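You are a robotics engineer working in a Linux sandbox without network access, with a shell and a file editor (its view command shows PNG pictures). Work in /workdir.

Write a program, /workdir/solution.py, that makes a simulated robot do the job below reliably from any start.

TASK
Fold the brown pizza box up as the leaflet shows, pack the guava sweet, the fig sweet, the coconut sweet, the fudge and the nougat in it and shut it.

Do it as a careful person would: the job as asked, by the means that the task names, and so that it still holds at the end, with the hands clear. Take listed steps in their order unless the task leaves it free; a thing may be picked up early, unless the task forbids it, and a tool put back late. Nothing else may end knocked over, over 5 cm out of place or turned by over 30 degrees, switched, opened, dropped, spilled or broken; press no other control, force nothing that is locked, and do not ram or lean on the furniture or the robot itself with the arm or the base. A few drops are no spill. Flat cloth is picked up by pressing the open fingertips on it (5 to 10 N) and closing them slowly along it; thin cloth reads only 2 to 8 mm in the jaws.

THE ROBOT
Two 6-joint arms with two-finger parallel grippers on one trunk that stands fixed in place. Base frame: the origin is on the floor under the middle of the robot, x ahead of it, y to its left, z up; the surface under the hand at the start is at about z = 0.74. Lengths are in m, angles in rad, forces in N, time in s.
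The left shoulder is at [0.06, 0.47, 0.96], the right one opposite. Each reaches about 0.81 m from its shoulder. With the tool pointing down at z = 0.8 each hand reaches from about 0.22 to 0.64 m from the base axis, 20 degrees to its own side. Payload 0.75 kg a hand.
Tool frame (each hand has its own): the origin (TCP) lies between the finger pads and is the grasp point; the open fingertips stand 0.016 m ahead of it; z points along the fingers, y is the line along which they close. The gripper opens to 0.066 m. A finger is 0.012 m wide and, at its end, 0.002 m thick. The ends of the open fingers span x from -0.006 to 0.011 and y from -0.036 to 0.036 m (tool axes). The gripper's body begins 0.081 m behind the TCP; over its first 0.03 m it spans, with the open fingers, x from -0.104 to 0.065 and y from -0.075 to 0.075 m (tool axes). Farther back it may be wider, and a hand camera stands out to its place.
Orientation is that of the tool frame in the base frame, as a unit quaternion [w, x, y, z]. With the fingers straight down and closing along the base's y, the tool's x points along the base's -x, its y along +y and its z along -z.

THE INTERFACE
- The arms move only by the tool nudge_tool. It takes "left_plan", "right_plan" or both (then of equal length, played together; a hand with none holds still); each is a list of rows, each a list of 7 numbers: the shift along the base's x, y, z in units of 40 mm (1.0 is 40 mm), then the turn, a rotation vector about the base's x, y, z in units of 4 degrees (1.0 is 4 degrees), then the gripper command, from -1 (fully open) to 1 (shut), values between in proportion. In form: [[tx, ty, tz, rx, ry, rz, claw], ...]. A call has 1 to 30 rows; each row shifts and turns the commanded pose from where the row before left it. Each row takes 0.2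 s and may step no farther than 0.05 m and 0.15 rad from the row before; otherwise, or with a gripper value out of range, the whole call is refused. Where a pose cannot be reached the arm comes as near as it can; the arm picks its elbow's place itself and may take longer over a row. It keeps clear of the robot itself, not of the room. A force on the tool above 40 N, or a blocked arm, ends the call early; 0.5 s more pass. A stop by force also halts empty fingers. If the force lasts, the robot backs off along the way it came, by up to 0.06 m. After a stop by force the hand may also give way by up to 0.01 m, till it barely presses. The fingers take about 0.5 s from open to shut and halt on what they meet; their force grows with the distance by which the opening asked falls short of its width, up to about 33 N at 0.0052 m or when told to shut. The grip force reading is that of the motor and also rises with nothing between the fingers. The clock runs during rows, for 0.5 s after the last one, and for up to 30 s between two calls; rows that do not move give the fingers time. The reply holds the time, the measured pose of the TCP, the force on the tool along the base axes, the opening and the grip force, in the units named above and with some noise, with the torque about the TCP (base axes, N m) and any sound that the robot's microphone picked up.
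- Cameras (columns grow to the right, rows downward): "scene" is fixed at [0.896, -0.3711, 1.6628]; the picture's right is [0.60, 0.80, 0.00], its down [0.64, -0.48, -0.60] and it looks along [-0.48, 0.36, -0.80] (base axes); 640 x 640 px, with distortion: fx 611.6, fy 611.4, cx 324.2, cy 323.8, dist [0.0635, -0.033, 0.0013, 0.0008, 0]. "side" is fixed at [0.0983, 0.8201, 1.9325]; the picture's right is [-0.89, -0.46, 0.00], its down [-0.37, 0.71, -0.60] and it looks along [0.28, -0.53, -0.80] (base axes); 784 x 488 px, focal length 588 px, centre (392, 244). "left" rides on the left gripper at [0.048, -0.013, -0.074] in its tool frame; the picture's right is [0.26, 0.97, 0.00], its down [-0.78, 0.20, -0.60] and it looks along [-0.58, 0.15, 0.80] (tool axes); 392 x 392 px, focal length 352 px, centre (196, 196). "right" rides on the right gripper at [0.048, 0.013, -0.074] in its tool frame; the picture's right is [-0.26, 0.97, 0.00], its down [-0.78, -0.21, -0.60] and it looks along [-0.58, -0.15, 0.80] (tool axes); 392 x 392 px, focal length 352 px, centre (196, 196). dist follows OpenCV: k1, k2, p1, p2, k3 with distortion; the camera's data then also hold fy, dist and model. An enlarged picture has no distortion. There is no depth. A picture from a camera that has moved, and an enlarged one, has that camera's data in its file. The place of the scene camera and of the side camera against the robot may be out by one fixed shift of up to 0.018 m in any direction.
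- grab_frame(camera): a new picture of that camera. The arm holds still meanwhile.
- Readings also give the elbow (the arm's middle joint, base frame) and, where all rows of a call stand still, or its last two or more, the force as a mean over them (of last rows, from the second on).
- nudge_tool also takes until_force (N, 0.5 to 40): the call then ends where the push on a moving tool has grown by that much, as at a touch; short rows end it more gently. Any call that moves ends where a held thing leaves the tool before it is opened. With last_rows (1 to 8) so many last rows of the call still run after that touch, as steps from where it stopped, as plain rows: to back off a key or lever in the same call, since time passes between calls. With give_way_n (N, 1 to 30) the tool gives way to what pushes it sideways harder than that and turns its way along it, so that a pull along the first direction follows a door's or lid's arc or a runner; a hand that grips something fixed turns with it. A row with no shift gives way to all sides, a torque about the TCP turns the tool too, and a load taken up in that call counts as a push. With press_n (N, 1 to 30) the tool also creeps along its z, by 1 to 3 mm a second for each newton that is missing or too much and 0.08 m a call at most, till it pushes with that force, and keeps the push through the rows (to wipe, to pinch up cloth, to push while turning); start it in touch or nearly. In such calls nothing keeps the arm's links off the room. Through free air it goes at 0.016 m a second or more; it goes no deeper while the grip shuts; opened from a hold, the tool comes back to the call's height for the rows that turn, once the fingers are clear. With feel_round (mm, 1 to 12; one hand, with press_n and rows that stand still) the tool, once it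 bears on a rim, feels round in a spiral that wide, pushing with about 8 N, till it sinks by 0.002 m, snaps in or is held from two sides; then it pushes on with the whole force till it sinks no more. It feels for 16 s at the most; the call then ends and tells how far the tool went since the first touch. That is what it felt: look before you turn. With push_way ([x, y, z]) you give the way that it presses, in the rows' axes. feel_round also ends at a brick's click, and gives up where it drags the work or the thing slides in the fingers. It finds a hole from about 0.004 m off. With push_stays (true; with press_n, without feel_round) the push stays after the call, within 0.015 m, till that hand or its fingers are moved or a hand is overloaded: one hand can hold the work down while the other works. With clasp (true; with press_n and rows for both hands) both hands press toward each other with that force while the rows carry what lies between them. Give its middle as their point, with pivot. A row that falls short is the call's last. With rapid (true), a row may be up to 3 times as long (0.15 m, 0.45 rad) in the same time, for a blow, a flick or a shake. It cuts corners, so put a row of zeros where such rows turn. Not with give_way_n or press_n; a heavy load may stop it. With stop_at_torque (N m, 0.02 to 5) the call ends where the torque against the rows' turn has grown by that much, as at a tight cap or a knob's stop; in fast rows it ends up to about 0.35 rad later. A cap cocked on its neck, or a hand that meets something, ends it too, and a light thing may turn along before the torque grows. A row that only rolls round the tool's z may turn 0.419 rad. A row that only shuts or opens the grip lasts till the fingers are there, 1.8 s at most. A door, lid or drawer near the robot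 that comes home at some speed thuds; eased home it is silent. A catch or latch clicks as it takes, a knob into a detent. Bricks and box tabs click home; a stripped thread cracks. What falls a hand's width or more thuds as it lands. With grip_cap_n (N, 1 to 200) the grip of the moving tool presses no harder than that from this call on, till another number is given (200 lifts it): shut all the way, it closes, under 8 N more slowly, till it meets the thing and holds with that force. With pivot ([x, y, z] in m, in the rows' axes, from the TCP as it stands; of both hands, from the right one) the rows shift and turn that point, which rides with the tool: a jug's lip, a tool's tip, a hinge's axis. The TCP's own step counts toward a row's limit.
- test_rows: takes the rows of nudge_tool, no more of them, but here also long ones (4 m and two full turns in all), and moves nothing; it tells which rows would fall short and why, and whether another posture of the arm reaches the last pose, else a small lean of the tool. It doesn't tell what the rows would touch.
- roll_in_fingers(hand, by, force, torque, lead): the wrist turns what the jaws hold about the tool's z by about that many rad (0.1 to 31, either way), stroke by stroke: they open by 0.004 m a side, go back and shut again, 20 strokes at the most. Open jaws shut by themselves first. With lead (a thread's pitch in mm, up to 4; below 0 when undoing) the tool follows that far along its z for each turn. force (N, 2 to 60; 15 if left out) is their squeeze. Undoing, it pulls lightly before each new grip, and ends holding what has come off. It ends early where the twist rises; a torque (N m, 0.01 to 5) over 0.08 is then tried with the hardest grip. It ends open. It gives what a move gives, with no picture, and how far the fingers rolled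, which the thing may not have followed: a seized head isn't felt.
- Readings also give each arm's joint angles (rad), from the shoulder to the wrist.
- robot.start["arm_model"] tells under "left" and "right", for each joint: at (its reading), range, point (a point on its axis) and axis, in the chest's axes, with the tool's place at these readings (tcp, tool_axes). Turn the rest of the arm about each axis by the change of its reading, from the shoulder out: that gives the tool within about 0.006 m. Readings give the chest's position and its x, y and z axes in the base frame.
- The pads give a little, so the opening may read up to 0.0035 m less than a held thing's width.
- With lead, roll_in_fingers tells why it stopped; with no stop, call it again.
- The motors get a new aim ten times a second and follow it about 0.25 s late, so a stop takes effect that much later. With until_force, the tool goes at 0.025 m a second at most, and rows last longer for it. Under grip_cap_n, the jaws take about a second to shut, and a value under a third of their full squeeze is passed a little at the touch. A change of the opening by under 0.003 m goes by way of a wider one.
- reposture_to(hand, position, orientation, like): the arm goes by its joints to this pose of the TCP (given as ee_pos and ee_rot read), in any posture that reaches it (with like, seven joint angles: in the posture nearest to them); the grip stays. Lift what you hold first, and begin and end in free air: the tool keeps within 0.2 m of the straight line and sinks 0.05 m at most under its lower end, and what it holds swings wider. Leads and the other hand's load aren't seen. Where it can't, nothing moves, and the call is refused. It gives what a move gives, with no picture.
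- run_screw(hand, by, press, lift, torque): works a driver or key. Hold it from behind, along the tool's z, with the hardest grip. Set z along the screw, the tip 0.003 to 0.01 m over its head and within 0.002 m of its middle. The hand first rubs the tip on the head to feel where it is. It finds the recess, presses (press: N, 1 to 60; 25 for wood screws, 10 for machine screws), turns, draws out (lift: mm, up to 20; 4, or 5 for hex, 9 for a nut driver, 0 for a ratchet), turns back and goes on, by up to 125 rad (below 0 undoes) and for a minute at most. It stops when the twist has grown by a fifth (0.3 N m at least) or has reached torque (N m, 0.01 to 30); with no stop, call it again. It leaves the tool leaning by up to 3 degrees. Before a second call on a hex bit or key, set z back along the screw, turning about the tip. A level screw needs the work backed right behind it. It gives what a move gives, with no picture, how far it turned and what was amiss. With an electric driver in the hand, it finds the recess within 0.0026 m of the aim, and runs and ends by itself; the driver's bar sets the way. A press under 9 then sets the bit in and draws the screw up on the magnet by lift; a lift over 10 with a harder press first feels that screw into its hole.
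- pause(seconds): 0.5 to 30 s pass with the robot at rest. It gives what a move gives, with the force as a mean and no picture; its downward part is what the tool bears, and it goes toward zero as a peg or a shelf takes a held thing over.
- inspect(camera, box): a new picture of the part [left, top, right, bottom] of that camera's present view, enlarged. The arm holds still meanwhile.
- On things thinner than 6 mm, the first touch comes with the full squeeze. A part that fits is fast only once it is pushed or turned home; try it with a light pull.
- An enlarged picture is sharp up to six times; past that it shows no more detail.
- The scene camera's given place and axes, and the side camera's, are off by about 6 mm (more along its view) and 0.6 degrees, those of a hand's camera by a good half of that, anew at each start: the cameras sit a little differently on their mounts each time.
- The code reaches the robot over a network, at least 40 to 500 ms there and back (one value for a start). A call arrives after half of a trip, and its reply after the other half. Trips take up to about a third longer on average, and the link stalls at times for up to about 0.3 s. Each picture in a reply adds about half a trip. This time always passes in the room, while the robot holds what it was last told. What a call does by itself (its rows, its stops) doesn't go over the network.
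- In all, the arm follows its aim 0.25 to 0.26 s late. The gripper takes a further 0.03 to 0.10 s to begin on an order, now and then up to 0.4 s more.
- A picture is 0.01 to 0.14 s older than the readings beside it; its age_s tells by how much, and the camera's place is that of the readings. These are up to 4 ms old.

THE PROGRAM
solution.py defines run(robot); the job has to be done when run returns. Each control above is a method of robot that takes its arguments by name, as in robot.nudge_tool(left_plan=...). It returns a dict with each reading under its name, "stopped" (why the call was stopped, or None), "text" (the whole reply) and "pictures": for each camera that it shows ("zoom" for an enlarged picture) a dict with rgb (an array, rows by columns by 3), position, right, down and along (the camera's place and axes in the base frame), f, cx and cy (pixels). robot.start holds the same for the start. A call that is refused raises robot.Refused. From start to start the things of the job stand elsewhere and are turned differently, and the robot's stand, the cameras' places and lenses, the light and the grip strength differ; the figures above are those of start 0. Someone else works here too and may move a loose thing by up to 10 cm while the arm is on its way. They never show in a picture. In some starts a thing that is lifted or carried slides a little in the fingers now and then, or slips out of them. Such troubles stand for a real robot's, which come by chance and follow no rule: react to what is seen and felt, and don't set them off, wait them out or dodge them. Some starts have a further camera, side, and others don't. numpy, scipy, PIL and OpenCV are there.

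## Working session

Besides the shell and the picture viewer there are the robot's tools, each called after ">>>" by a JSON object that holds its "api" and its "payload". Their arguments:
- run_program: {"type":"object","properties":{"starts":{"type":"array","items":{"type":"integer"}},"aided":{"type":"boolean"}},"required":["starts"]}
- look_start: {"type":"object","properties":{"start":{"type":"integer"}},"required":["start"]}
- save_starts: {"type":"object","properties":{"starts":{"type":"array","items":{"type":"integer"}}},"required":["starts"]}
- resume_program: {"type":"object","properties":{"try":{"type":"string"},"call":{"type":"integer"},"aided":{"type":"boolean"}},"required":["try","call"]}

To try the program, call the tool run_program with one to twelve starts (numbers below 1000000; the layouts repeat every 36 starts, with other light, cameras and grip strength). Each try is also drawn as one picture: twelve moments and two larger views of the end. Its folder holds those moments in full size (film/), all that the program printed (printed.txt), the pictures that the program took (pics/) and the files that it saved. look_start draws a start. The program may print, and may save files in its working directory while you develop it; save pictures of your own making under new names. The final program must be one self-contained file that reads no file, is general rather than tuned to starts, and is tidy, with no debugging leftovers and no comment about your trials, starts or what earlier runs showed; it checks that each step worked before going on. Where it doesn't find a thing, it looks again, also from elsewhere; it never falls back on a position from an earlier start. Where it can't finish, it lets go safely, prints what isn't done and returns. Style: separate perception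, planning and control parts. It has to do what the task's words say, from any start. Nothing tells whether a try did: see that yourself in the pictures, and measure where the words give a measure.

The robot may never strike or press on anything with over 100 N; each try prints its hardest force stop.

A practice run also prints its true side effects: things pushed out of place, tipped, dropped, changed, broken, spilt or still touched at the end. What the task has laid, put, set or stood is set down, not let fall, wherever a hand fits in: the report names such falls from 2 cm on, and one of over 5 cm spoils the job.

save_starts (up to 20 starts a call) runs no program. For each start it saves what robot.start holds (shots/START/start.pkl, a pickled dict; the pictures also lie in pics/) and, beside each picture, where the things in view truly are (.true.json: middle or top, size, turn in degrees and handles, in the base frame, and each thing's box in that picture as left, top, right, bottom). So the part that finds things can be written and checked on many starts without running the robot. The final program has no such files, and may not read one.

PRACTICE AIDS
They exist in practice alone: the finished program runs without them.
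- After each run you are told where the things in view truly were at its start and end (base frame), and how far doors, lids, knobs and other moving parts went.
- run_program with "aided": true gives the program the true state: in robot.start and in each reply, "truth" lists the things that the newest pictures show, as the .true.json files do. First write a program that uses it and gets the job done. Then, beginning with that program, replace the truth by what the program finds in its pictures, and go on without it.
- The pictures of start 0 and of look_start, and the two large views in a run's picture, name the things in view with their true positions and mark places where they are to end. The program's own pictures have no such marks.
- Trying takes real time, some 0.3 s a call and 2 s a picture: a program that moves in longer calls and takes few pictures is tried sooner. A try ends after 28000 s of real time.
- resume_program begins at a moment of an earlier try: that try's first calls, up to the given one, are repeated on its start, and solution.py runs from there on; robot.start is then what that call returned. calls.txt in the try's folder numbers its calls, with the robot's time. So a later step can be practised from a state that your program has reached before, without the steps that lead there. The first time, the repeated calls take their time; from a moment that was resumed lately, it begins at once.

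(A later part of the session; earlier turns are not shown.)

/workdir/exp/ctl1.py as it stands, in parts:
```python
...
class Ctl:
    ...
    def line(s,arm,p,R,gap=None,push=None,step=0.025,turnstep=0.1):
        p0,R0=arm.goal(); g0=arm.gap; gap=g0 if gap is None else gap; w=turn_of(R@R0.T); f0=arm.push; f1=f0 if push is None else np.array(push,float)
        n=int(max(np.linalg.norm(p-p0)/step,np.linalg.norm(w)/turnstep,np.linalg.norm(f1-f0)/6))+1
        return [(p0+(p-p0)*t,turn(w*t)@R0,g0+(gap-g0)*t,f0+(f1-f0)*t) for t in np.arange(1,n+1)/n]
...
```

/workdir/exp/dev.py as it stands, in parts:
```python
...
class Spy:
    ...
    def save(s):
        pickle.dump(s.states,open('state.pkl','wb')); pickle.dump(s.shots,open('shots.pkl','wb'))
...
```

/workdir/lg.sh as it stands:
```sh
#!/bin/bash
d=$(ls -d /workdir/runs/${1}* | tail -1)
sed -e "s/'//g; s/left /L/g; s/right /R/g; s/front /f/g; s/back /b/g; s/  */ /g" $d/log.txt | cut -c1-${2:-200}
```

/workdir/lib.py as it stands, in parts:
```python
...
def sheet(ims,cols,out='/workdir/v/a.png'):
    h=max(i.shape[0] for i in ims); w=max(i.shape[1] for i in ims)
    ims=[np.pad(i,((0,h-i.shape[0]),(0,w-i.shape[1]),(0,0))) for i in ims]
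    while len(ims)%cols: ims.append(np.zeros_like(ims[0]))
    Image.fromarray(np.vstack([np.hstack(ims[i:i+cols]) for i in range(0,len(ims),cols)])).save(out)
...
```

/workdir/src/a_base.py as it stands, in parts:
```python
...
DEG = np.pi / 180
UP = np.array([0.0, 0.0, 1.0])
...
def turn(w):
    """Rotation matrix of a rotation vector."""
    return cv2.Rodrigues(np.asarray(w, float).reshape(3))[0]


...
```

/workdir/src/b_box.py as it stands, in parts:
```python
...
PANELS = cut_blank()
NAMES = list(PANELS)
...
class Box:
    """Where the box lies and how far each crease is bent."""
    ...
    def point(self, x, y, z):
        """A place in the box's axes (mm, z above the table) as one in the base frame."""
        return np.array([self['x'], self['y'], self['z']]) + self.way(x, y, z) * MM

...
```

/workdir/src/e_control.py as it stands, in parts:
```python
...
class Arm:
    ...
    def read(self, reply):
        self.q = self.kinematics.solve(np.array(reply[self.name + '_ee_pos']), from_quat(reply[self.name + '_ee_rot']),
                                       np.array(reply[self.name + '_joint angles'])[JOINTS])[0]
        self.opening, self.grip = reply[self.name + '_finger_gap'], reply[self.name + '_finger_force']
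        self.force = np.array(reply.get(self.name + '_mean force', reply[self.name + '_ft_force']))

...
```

```bash
cd /workdir; cat fake.py lib.py tile.py exp/e6.py exp/e7.py exp/e8.py; ls runs; ls runs/014_start30 | head -30; ls start0/pics; cat start0/pics/000_scene.true.json 2>/dev/null | head -50
```

```text
"""dry run of solution.py against an ideal kinematic robot (catches crashes and reach problems)"""
import sys,os,pickle,numpy as np
os.makedirs('/tmp/fake',exist_ok=True); src=open('/workdir/solution.py').read(); os.chdir('/tmp/fake')
G={'__name__':'sol'}; exec(compile(src,'solution.py','exec'),G)
class Fake:
    class Refused(Exception): pass
    def __init__(s,k):
        s.start=pickle.load(open(f'/workdir/shots/{k}/start.pkl','rb')); s.r={a:b for a,b in s.start.items()}; s.t=0
        s.K={h:G['Kinematics'](s.start['arm_model'][h],np.array([0,0,.96])) for h in('left','right')}
        s.q={h:np.array(s.start[h+'_joint angles'])[G['JOINTS']] for h in s.K}; s.cmd={h:s.K[h].pose(s.q[h]) for h in s.K}
        if len(sys.argv)>2:
            st=pickle.load(open(f'/workdir/runs/{sys.argv[2]}/state.pkl','rb'))[int(sys.argv[3])]['job']['hands']['arms']
            for h in s.K: s.q[h]=st[h]['q']; s.cmd[h]=st[h]['command']
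    def out(s,pics={}):
        r=dict(s.r,stopped=None,text='',pictures=pics,time=s.t)
        for h in s.K:
            p,R=s.K[h].pose(s.q[h]); r[h+'_ee_pos']=p; r[h+'_ee_rot']=G['to_quat'](R); r[h+'_joint angles']=np.insert(s.q[h],2,0)
        return r
    def nudge_tool(s,**k):
        for h in s.K:
            for row in k.get(h+'_plan',[]):
                p,R=s.cmd[h]; s.cmd[h]=(p+np.array(row[:3])*.04,G['turn'](np.array(row[3:6])*4*np.pi/180)@R); q=s.K[h].solve(*s.cmd[h],s.q[h])[0]
                if abs(q[4])<0.2 or np.abs(q-s.q[h]).max()>0.35: print('SING/JUMP',h,q.round(2))
                s.q[h]=q; s.r[h+'_finger_gap']=(1-row[6])*.033 if row[6]<1 else 0.055
        s.t+=0.7+0.2*max(len(k.get(h+'_plan',[])) for h in s.K); return s.out()
    def grab_frame(s,camera):
        d=dict(s.start['pictures'][camera]); d['rgb']=d['rgb']*0
        if camera in s.K:
            p0,R0=np.array(s.start[camera+'_ee_pos']),G['from_quat'](s.start[camera+'_ee_rot']); p,R=s.K[camera].pose(s.q[camera])
            d['position']=p+R@R0.T@(d['position']-p0)
            for a in('right','down','along'): d[a]=R@R0.T@d[a]
        s.t+=0.3; return dict(text='',stopped=None,pictures={camera:d})
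    def inspect(s,**k): return dict(text='',stopped=None,pictures={})
    def pause(s,**k): return s.out()
f=Fake(int(sys.argv[1])); G['run'](f); print('time',f.t,'misses',open('log.txt').read().count('MISS'))
import pickle,json,glob,sys,time
for _f in ('a_base','b_box','c_vision'): exec(open(f'/workdir/src/{_f}.py').read())
from PIL import Image
np.set_printoptions(precision=1,suppress=True,linewidth=200)
def draw(view,box,reach=4,scale=1.5):
    im=np.clip(view.rgb-4,0,255).astype(np.uint8); im[view.hidden]=im[view.hidden]*0.7+np.array([0,0,60])
    im=cv2.resize(im,None,fx=scale,fy=scale,interpolation=cv2.INTER_CUBIC)
    e=Edges(view,box,reach); uv=view.pixels(box.place(e.owner,e.points))
    for p,f,o in zip(uv,e.found,e.offset): cv2.circle(im,tuple(np.round(((p+0.5)*scale-0.5)*16).astype(int).tolist()),20,(0,0,255) if f and abs(o)<1.5 else (255,255,0) if f else (255,0,0),-1,cv2.LINE_AA,4)
    return im
def sheet(ims,cols,out='/workdir/v/a.png'):
    h=max(i.shape[0] for i in ims); w=max(i.shape[1] for i in ims)
    ims=[np.pad(i,((0,h-i.shape[0]),(0,w-i.shape[1]),(0,0))) for i in ims]
    while len(ims)%cols: ims.append(np.zeros_like(ims[0]))
    Image.fromarray(np.vstack([np.hstack(ims[i:i+cols]) for i in range(0,len(ims),cols)])).save(out)
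def read_q(K,r,h): return K.solve(np.array(r[h+'_ee_pos']),from_quat(r[h+'_ee_rot']),np.array(r[h+'_joint angles'])[JOINTS])[0]
import sys, numpy as np, cv2
from PIL import Image
def tile(files, out, cols=3, size=520, labels=True):
    ims=[]
    for f in files:
        im=np.array(Image.open(f).convert('RGB'))
        h,w=im.shape[:2]; s=size/max(h,w)
        im=cv2.resize(im,(int(w*s),int(h*s)),interpolation=cv2.INTER_AREA if s<1 else cv2.INTER_CUBIC)
        c=np.zeros((size,size,3),np.uint8); c[:im.shape[0],:im.shape[1]]=im
        if labels: cv2.putText(c,f.split('/')[-1][:-4],(4,16),cv2.FONT_HERSHEY_SIMPLEX,0.55,(255,255,0),1,cv2.LINE_AA)
        ims.append(c)
    while len(ims)%cols: ims.append(np.zeros_like(ims[0]))
    Image.fromarray(np.vstack([np.hstack(ims[i:i+cols]) for i in range(0,len(ims),cols)])).save(out)
if __name__=='__main__':
    tile(sys.argv[4:],sys.argv[1],int(sys.argv[2]),int(sys.argv[3]))
def main(robot):
    j=Job(robot); F,H=j.F,j.H; h=j.hands
    j.drag(0.38,0.05,np.pi); robot.mark("dragged",j)
    for s,name in ((-1,'left side'),(1,'right side')):
        ax=lambda roll,lean=20: hand_axes(j.box,(0,-1),lean,(s,0),roll)
        j.hold(H,-s*45,25,hand_axes(j.box,(0,1),30,(1,0)))
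        j.pinch(F,(s*91.5,-25),(s,0),48,ax,inside=13); j.look(F,H,tag='pinched')
        for goal in ((110,140,160,172) if s<0 else (165,)):
            j.push(F,name,(s*91.5,-25),(s,0),48,ax(-5),goal,show=(30,50,70,90,120) if goal in(110,165) else ()); j.look(F,H,tag='AFTER %d'%goal)
        j.over(F,Pose.at(j.box.point(0,-110,100),ax(0))); j.unhold(H); robot.zoom(j.box.point(0,0,0),0.2); robot.tell('end'); robot.mark(name,j)
def main(robot):
    j=Job(robot); F,H=j.F,j.H; h=j.hands
    ax=hand_axes(j.box,(0,1),10,(1,0)); p=j.box.point(0,60,3)
    r=unit((p-[0.06,-0.47,0])*[1,1,0]); t=cross(UP,r); M=np.array([r,t,UP])
    j.over(H,Pose.at(p,ax,0.05)); 
    def leg(tag,d,N,z,mu):
        nonlocal p
        push=-UP*N+d*mu*N
        h.move(H,Pose.at(p+UP*z,ax,0.05).but(push=-UP*N),step=0.02,wait=0)
        log(tag,'N',N,'mu',mu,'start err',M@(H.pose().tip-H.goal.tip)*1000,'F',M@H.force)
        for k in range(3):
            p=p+d*0.012; h.move(H,Pose.at(p+UP*z,ax,0.05).but(push=push),step=0.005,wait=0)
            log('     err',M@(H.pose().tip-H.goal.tip)*1000,'F',M@H.force,robot.truth['box']['centre'])
    for N,z in ((0,0.01),(6,0),(16,0)):
        leg('tan+',t,N,z,0); leg('tan-',-t,N,z,0)
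    for N,z,mu in ((0,0.01,0),(6,0,0.5),(12,0,0.5),(6,0,0)):
        leg('out',r,N,z,mu); leg('in',-r,N,z,mu)
    j.unhold(H)
def main(robot):
    j=robot.resume('014_start30',65); F,H=j.F,j.H; h=j.hands
    def tries(arm,name,crease,out,width,ax,goal,P,k):
        for t in range(3):
            j.lift(arm,name,crease,out,width,ax,goal,P,k,show=(10,20,30,50,80,120)); j.look(F,H,tag='AFTER %s try %d'%(name,t))
            if j.box[name]>25*DEG: break
    j.hold(H,-45,25,j.axes(H,(0,30),(1,0)))
    tries(F,'right side',(91.5,-25),(1,0),48,j.axes(F,(5,-20),(1,0)),145,6,0.0039)
    j.over(F,Pose.at(j.box.point(0,-110,100),j.axes(F,(0,-20),(1,0)))); j.unhold(H); robot.mark('sides',j)
    j.over(H,Pose.at(j.box.point(0,300,100),j.axes(H,(0,15),(1,0))))
    for s,name,roll,P in ((-1,'left lid wing',10,8),(1,'right lid wing',0,6)):
        j.hold(F,-s*35,185,j.axes(F,(0,-30),(1,0)))
        tries(H,name,(s*87.5,245),(s,0),39.7,j.axes(H,(s*roll,15),(1,0)),170,P,0.0039*171/186)
        j.over(H,Pose.at(j.box.point(0,300,100),j.axes(H,(0,15),(1,0)))); j.unhold(F)
    j.hold(F,0,200,j.axes(F,(0,-30),(1,0)))
    tries(H,'lid flap',(0,327.5),(0,1),39.5,j.axes(H,(0,20),(0,1)),170,6,0.0039*162/186)
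    j.over(H,Pose.at(j.box.point(0,300,100),j.axes(H,(0,15),(1,0)))); j.unhold(F); robot.zoom(j.box.point(0,100,0),0.28); robot.tell('end'); robot.mark('lid',j)
003_start30
004_start30
005_start21
005_start30
006_start30
007_start21
007_start30
008_start30
009_start30
010_start30
011_start30
012_start30
013_start30
014_start30
015_start30
calls.txt
film
film.png
log.txt
pics
printed.txt
shots.pkl
solution.py
state.pkl
000_left.json
000_left.png
000_right.json
000_right.png
000_scene.json
000_scene.png
000_side.json
000_side.png
```

View /workdir/start0/pics/000_scene.png

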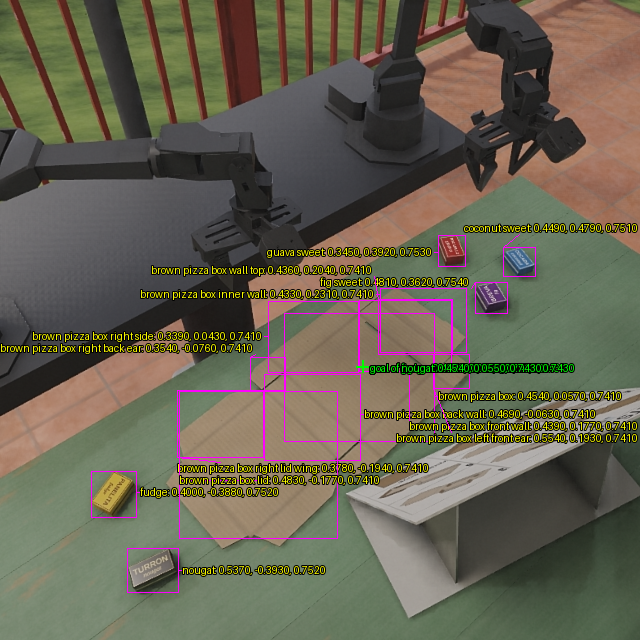

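```bash
cd /workdir; python3 - <<'E'
import json
for t in json.load(open('shots/30/pics/000_scene.true.json')): print({k:v for k,v in t.items() if k!='box'})
E
cat runs/015_start30/printed.txt | cut -c1-600 | head -40; ./lg.sh 014 220 | head -70
```

```text
dragged #4 t14 [384. 45. 742.] 179.0 {} F [-2.7 -2.7 5.9] [-3.9 -4.6 9.7] gap 50.3 50.0
after drag moved 1.4 1.8 -0.1 agree 282/353 | #7 t17 [384. 45. 742.] 179.0 {} F [-1.4 1. -2. ] [-0.6 -0.8 -1.4] gap 66.0 66.0
MARK dragged 7
hold Rtips [25.5 26.2 4.8] [65.5 26.4 4.6] grip 0.0 F [-1.9 -0.5 33.7]
 pre-pinch moved -0.2 0.1 0.0 agree 131/141 | #12 t28 [384. 45. 741.] 179.0 {} F [ 4.2 -4.3 -0.3] [ 3.4 3.5 29.5] gap 66.0 40.0
above Ltips [-78.9 -24.1 11. ] [-144.8 -24.3 8.2] grip 0.1 F [ 5.2 -2.8 0.8]
press Ltips [-77.6 -25.5 2.7] [-142.9 -24.9 -0.1] grip 0.0 F [-3.3 3.3 27.1]
squeeze Ltips [-79.1 -26.1 2.4] [-138.6 -25.8 -0.1] grip 14.1 F [ 1. 0.3 19. ]
rolled Ltips [-85.9 -26.3 2.7] [-85.9 -26.3 2.7] grip 2.8 F [ 3.9 2.8 16.3]
 #16 t36 [384. 45. 741.] 179.0 {} F [-3.9 -2.8 16.3] [ 2.4 3.1 29.4] gap 0.0 39.8
pinched moved 0.2 -1.0 0.1 agree 159/178 | #20 t40 [384. 45. 741.] 179.0 {} F [-0.5 -0.4 0.9] [ 3.2 3.5 28.3] gap 66.0 39.8
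 pre-push moved -0.1 0.8 -0.0 agree 130/140 | #25 t48 [384. 45. 741.] 179.0 {} F [-1.2 0.8 0.4] [ 2.3 3.5 27.9] gap 66.0 39.8
 at 30 Ltips [-67.8 -24.9 19.2] [-133.5 -24.7 13.6] grip 0.1 F [-8.5 6.6 -2.8]
 #26 t50 [384. 45. 741.] 179.0 {Lside: 1.8} F [ 8.5 -6.6 -2.8] [ 1.5 3.1 27.9] gap 66.0 39.8
 at 50 Ltips [-55.7 -23.8 29.7] [-121.4 -23.5 23.7] grip 0.0 F [-8.6 6.3 -2.6]
 #27 t52 [384. 45. 741.] 179.0 {Lside: 1.8} F [ 8.6 -6.3 -2.6] [ 2.1 2.5 28.5] gap 66.0 39.8
 at 70 Ltips [-39.4 -21.7 36.2] [-105.1 -21.9 29.9] grip 0.0 F [-8.3 7. -3.3]
 #28 t53 [384. 45. 741.] 179.0 {Lside: 1.8} F [ 8.3 -7. -3.3] [ 2. 2.6 28.9] gap 66.0 39.8
 at 90 Ltips [-17.9 -20.4 37.1] [-83.5 -20.3 29.9] grip 0.1 F [-8.6 6.8 -3.7]
 #29 t54 [384. 45. 741.] 179.0 {Lside: 1.8} F [ 8.6 -6.8 -3.7] [ 2.4 2.2 27.8] gap 66.0 39.8
 at 110 Ltips [ -3.6 -23.2 31. ] [-69.2 -23.1 23.4] grip 0.0 F [-0.7 0.5 -1.4]
 #30 t56 [384. 45. 741.] 179.0 {Lside: 1.8} F [ 0.7 -0.5 -1.4] [ 1.6 2.3 28.3] gap 66.0 39.8
AFTER 110 moved -0.2 0.5 -0.0 agree 158/175 | #35 t62 [384. 45. 741.] 179.0 {Lside: 1.8} F [ 2.1 -1. -0.4] [ 2. 3.2 28.1] gap 66.0 39.8
 pre-push moved 0.5 -0.6 0.0 agree 131/142 | #40 t69 [384. 45. 741.] 179.0 {Lside: 1.8} F [ 7.7 -4.5 -1.9] [ 1.1 2.1 28.8] gap 66.0 39.8
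 at 140 Ltips [ 2.4 -25.8 33.2] [-63.4 -25.6 27.7] grip 0.9 F [-6. 0.3 3. ]
 #41 t75 [382. 47. 741.] -180.0 {Lfear: -3.6, Lside: 136.3, Lbear: -3.6} F [ 6. -0.3 3. ] [ 0.2 2.6 28. ] gap 66.0 39.8
AFTER 140 moved 0.7 -1.3 0.8 agree 147/169 | #45 t79 [382. 47. 741.] -180.0 {Lside: 72.3} F [ 1.5 -1.6 -1.9] [ 0.2 2.4 29.1] gap 66.0 39.8
 pre-push moved 0.6 -1.5 0.0 agree 122/135 | #49 t84 [382. 47. 741.] -180.0 {Lside: 72.3} F [-3.6 2.7 -0.4] [ 1.3 1. 28.6] gap 66.0 39.8
 at 160 Ltips [ 1.8 -25. 27.8] [-64.1 -25. 22.9] grip 0.1 F [-4.8 -0.9 11. ]
 #50 t89 [382. 47. 741.] -180.0 {Lfear: -20.0, Lside: 143.6, Lbear: -19.9} F [ 4.8 1. 11. ] [ 1.7 2.9 28.4] gap 66.0 39.8
AFTER 160 moved -0.6 1.7 -0.0 agree 144/167 | #54 t94 [382. 46. 741.] -180.0 {Lfear: -5.7, Lside: 79.8, Lbear: -5.7} F [ 1.9 -2. -1.2] [ 0.5 2.7 29.7] gap 66.0 39.8
 pre-push moved 0.3 -0.2 -0.0 agree 92/105 | #57 t98 [382. 46. 741.] -180.0 {Lfear: -5.7, Lside: 79.8, Lbear: -5.7} F [-1.8 0.4 -0.3] [-0.3 1.6 28. ] gap 66.0 39.8
 at 172 Ltips [ 2.8 -24.3 24.6] [-63.1 -24.4 20.3] grip 0.0 F [-3.8 -0.7 15.7]
 #58 t102 [382. 46. 741.] -180.0 {Lfear: -28.5, Lside: 147.2, Lbear: -28.4} F [ 3.8 0.8 15.7] [ 1.3 2.8 29.2] gap 66.0 39.8
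AFTER 172 moved -0.3 0.7 0.0 agree 118/139 | #62 t107 [382. 46. 741.] -180.0 {Lfear: -10.8, Lside: 84.0, Lbear: -10.7} F [ 2.8 -2. -0.2] [ 0.6 2.6 28.1] gap 66.0 39.8
end #65 t112 [382. 47. 741.] -180.0 {Lfear: -10.8, Lside: 84.0, Lbear: -10.7} F [-0.1 -1.4 -0.3] [ 0.9 1.3 -1. ] gap 66.0 40.0
MARK Lside 65
hold Rtips [-64. 25.7 4.2] [-23.9 25.8 4.2] grip 0.3 F [-1. -2. 28.3]
 pre-pinch moved 0.3 -1.8 0.2 agree 146/154 | #72 t125 [382. 47. 741.] -180.0 {Lfear: -10.8, Lside: 84.0, Lbear: -10.7} F [ 0.1 -1.4 -1. ] [ 6.2 5.7 28.5] gap 66.0 40.1
above Ltips [145.8 -25.3 5.8] [ 79.9 -25. 9.1] grip 0.0 F [ 1.7 -2.3 0. ]
press Ltips [146.7 -26.9 0.6] [ 80.8 -26.9 3.1] grip 0.1 F [ 1.3 -2.8 25. ]
squeeze Ltips [140.2 -27. 0.4] [ 84.5 -26.9 2.8] grip 10.1 F [ 0.1 -4.6 23. ]
rolled Ltips [133. -27.1 24.2] [ 87.7 -25.6 3.4] grip 13.4 F [ 13.1 -13.7 32.2]
 #76 t133 [382. 47. 741.] -180.0 {Lfear: -10.8, Rside: 30.0, Lside: 84.0, Lbear: -10.7} F [-13.3 13.5 32.2] [ 5.7 5.1 28.2] gap 49.8 40.1
STOPPED #77 stopped in row 2 (Lhand): the force on the tool passed its limit at 50 N (the readings are from after the stop); the commanded pose is now the measured oneTraceback (most recent call last):
  File "<stdin>", line 2, in <module>
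AttributeError: 'str' object has no attribute 'items'
```

```bash
cd /workdir; python3 - <<'E'
import json
d=json.load(open('shots/30/pics/000_scene.true.json'))
print(type(d), list(d)[:10])
for k,v in d.items():
    if isinstance(v,list):
        for t in v: print({a:b for a,b in t.items() if a!='box'} if isinstance(t,dict) else t)
    else: print(k,v)
E
cat runs/015_start30/printed.txt | cut -c1-600 | head; ls pics v | head -40
```

```text
<class 'dict'> ['time_s', 'things']
time_s 0.0
{'name': 'brown pizza box', 'centre': [0.34, 0.019, 0.741], 'size': [0.183, 0.193, 0.003], 'yaw': -178.0, 'tilt': 0, 'foot_top_z': [0.74, 0.743]}
{'name': 'guava sweet', 'centre': [0.309, 0.355, 0.753], 'size': [0.058, 0.038, 0.026], 'yaw': -172.0, 'tilt': 0, 'foot_top_z': [0.74, 0.766]}
{'name': 'brown pizza box inside', 'top': [0.34, 0.017, 0.743], 'size': [0.156, 0.156], 'yaw': -178.0}
{'name': 'fig sweet', 'centre': [0.333, 0.448, 0.754], 'size': [0.05, 0.04, 0.028], 'yaw': -75.0, 'tilt': 0, 'foot_top_z': [0.74, 0.768]}
{'name': 'coconut sweet', 'centre': [0.545, 0.314, 0.751], 'size': [0.054, 0.036, 0.022], 'yaw': -12.0, 'tilt': 0, 'foot_top_z': [0.74, 0.762]}
{'name': 'fudge', 'centre': [0.355, -0.457, 0.752], 'size': [0.056, 0.036, 0.024], 'yaw': -75.0, 'tilt': 0, 'foot_top_z': [0.74, 0.764]}
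{'name': 'nougat', 'centre': [0.451, -0.381, 0.752], 'size': [0.06, 0.032, 0.024], 'yaw': -135.0, 'tilt': 0, 'foot_top_z': [0.74, 0.764]}
{'name': 'brown pizza box inner wall', 'centre': [0.335, 0.194, 0.741], 'handles': [[0.335, 0.21, 0.741]], 'moves': 'turns', 'axis': [1.0, 0.03, 0.0], 'pivot': [0.336, 0.17, 0.741], 'now': 0.0, 'shut_open': [90.0, 0.0]}
{'name': 'brown pizza box wall top', 'centre': [0.336, 0.167, 0.741], 'moves': 'turns', 'axis': [1.0, 0.03, 0.0], 'pivot': [0.336, 0.163, 0.741], 'now': -0.0, 'shut_open': [90.0, 0.0]}
{'name': 'brown pizza box front wall', 'centre': [0.337, 0.14, 0.741], 'moves': 'turns', 'axis': [1.0, 0.03, 0.0], 'pivot': [0.337, 0.115, 0.741], 'now': -0.0, 'shut_open': [90.0, 0.0]}
{'name': 'brown pizza box left front ear', 'centre': [0.452, 0.144, 0.741], 'handles': [[0.442, 0.167, 0.741]], 'moves': 'turns', 'axis': [1.0, 0.03, 0.0], 'pivot': [0.454, 0.115, 0.741], 'now': -0.0, 'shut_open': [90.0, 0.0]}
{'name': 'brown pizza box back wall', 'centre': [0.343, -0.102, 0.741], 'moves': 'turns', 'axis': [-1.0, -0.03, 0.0], 'pivot': [0.342, -0.078, 0.741], 'now': -0.0, 'shut_open': [90.0, 0.0]}
{'name': 'brown pizza box lid', 'centre': [0.346, -0.217, 0.741], 'moves': 'turns', 'axis': [-1.0, -0.03, 0.0], 'pivot': [0.344, -0.126, 0.741], 'now': 0.0, 'shut_open': [90.0, 0.0]}
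{'name': 'brown pizza box right back ear', 'centre': [0.228, -0.104, 0.741], 'handles': [[0.232, -0.125, 0.741]], 'moves': 'turns', 'axis': [-1.0, -0.03, 0.0], 'pivot': [0.226, -0.077, 0.741], 'now': 0.0, 'shut_open': [90.0, 0.0]}
{'name': 'brown pizza box right lid wing', 'centre': [0.241, -0.223, 0.741], 'handles': [[0.228, -0.235, 0.741]], 'moves': 'turns', 'axis': [-0.03, 1.0, 0.0], 'pivot': [0.259, -0.22, 0.741], 'now': 0.0, 'shut_open': [90.0, 0.0]}
{'name': 'brown pizza box right front ear', 'centre': [0.221, 0.138, 0.741], 'handles': [[0.225, 0.161, 0.741]], 'moves': 'turns', 'axis': [1.0, 0.03, 0.0], 'pivot': [0.221, 0.109, 0.741], 'now': -0.0, 'shut_open': [90.0, 0.0]}
pics:

v:
a.png
b.png
grid0.png
grid1.png
grid2.png
grid3.png
gridall.png
```

```bash
cd /workdir; ls runs/014_start30/pics | head -50 | tr '\n' ' '; ls runs/015_start30/pics | grep zoom; python3 - <<'E'
from PIL import Image
ims=[]
for k,c in((0,'scene'),(0,'side'),(30,'scene'),(30,'side')):
    ims.append(Image.open(f'shots/{k}/pics/000_{c}.png').convert('RGB'))
a=ims[0].crop((420,0,640,220)).resize((550,550),Image.BICUBIC); b=ims[0].crop((150,110,370,330)).resize((550,550),Image.BICUBIC)
o=Image.new('RGB',(1100,550)); o.paste(a,(0,0)); o.paste(b,(550,0)); o=o.point(lambda v:min(255,int(255*(v/255)**0.6))); o.save('v/a.png')
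E
```

```text
000_left.json 000_left.png 000_right.json 000_right.png 000_scene.json 000_scene.png 000_side.json 000_side.png 008_left.json 008_left.png 009_right.json 009_right.png 016_left.json 016_left.png 025_left.json 025_left.png 026_right.json 026_right.png 032_left.json 032_left.png 040_zoom.json 040_zoom.png 044_left.json 044_left.png 045_right.json 045_right.png 051_left.json 051_left.png 056_left.json 056_left.png 057_right.json 057_right.png 062_left.json 062_left.png 067_left.json 067_left.png 068_right.json 068_right.png 072_left.json 072_left.png 077_left.json 077_left.png 078_right.json 078_right.png 082_zoom.json 082_zoom.png 091_left.json 091_left.png 083_zoom.json
083_zoom.png
317_zoom.json
317_zoom.png
```

View /workdir/v/a.png

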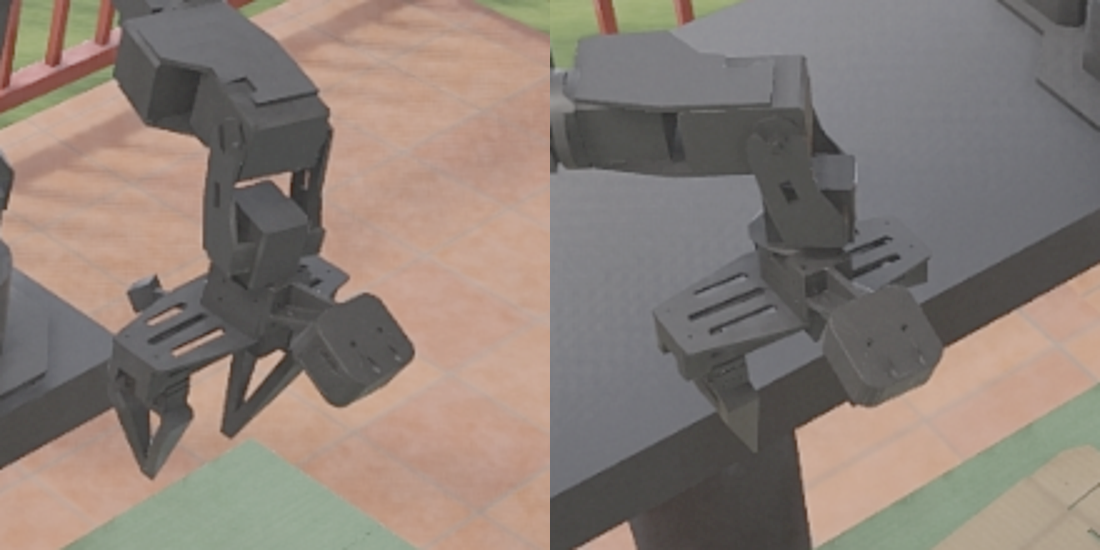

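```bash
cd /workdir; cat > t4.py <<'E'
exec(open('lib.py').read())
L={}
for k in range(36):
    T={}
    for f in glob.glob(f'shots/{k}/pics/*.true.json'):
        for t in json.load(open(f))['things']: T[t['name']]=t
    L[k]=T
pickle.dump(L,open('layouts.pkl','wb'))
print(set(n for T in L.values() for n in T if 'pizza' not in n))
for k in (0,30): print([t for n,t in L[k].items() if 'leaf' in n])
E
python3 t4.py; ls -la v
```

```text
{'leaflet', 'coconut sweet', 'nougat', 'fudge', 'guava sweet', 'fig sweet'}
[]
[]
total 21280
drwxr-xr-x 2 agent agent    4096 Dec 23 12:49 .
drwxr-xr-x 9 agent agent    4096 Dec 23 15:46 ..
-rw-r--r-- 1 agent agent  443325 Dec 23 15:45 a.png
-rw-r--r-- 1 agent agent 2484315 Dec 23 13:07 b.png
-rw-r--r-- 1 agent agent 3560194 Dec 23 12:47 grid0.png
-rw-r--r-- 1 agent agent 3530114 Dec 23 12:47 grid1.png
-rw-r--r-- 1 agent agent 3618642 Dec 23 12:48 grid2.png
-rw-r--r-- 1 agent agent 3509161 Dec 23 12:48 grid3.png
-rw-r--r-- 1 agent agent 4621797 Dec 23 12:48 gridall.png
```

```bash
cd /workdir; cat > t5.py <<'E'
exec(open('lib.py').read())
L=pickle.load(open('layouts.pkl','rb'))
print([(k,T['leaflet']) for k,T in L.items() if 'leaflet' in T][:2])
S=300; ims=[]
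def px(p): return np.int32(np.c_[(0.65-p[:,1])*S,(0.85-p[:,0])*S])
def rect(t):
    R=turn(UP*t['yaw']*DEG)[:2,:2]; return np.array(t['centre'][:2])+(np.array([[1,1],[1,-1],[-1,-1],[-1,1]])*np.array(t['size'][:2])/2)@R.T
for k,T in L.items():
    im=np.full((215,390,3),255,np.uint8); cv2.line(im,(0,int(0.67*S)),(390,int(0.67*S)),(0,0,0))
    b=T.get('brown pizza box')
    if b:
        box=Box(*b['centre'][:2],0.74,b['yaw']*DEG)
        for n in NAMES: cv2.fillPoly(im,[px(np.array([box.point(x,y,0) for x,y in PANELS[n][3]]))],(200,160,110))
    box=Box(0.38,0.05,0.74,np.pi)
    for n in NAMES: cv2.polylines(im,[px(np.array([box.point(x,y,0) for x,y in PANELS[n][3]]))],True,(0,0,255))
    for n,t in T.items():
        if 'pizza' not in n and 'size' in t: cv2.fillPoly(im,[px(rect(t))],(120,120,120) if n=='leaflet' else (255,0,0))
    cv2.putText(im,str(k),(4,16),0,0.6,(0,0,0),2); ims.append(np.pad(im,((1,1),(1,1),(0,0))))
sheet(ims,5)
E
python3 t5.py
```

```text
[(29, {'name': 'leaflet', 'centre': [0.614, -0.143, 0.873], 'size': [0.42, 0.193, 0.265], 'yaw': -93.0, 'tilt': 0, 'foot_top_z': [0.74, 1.005], 'box': [0, 144, 76, 392]})]
```

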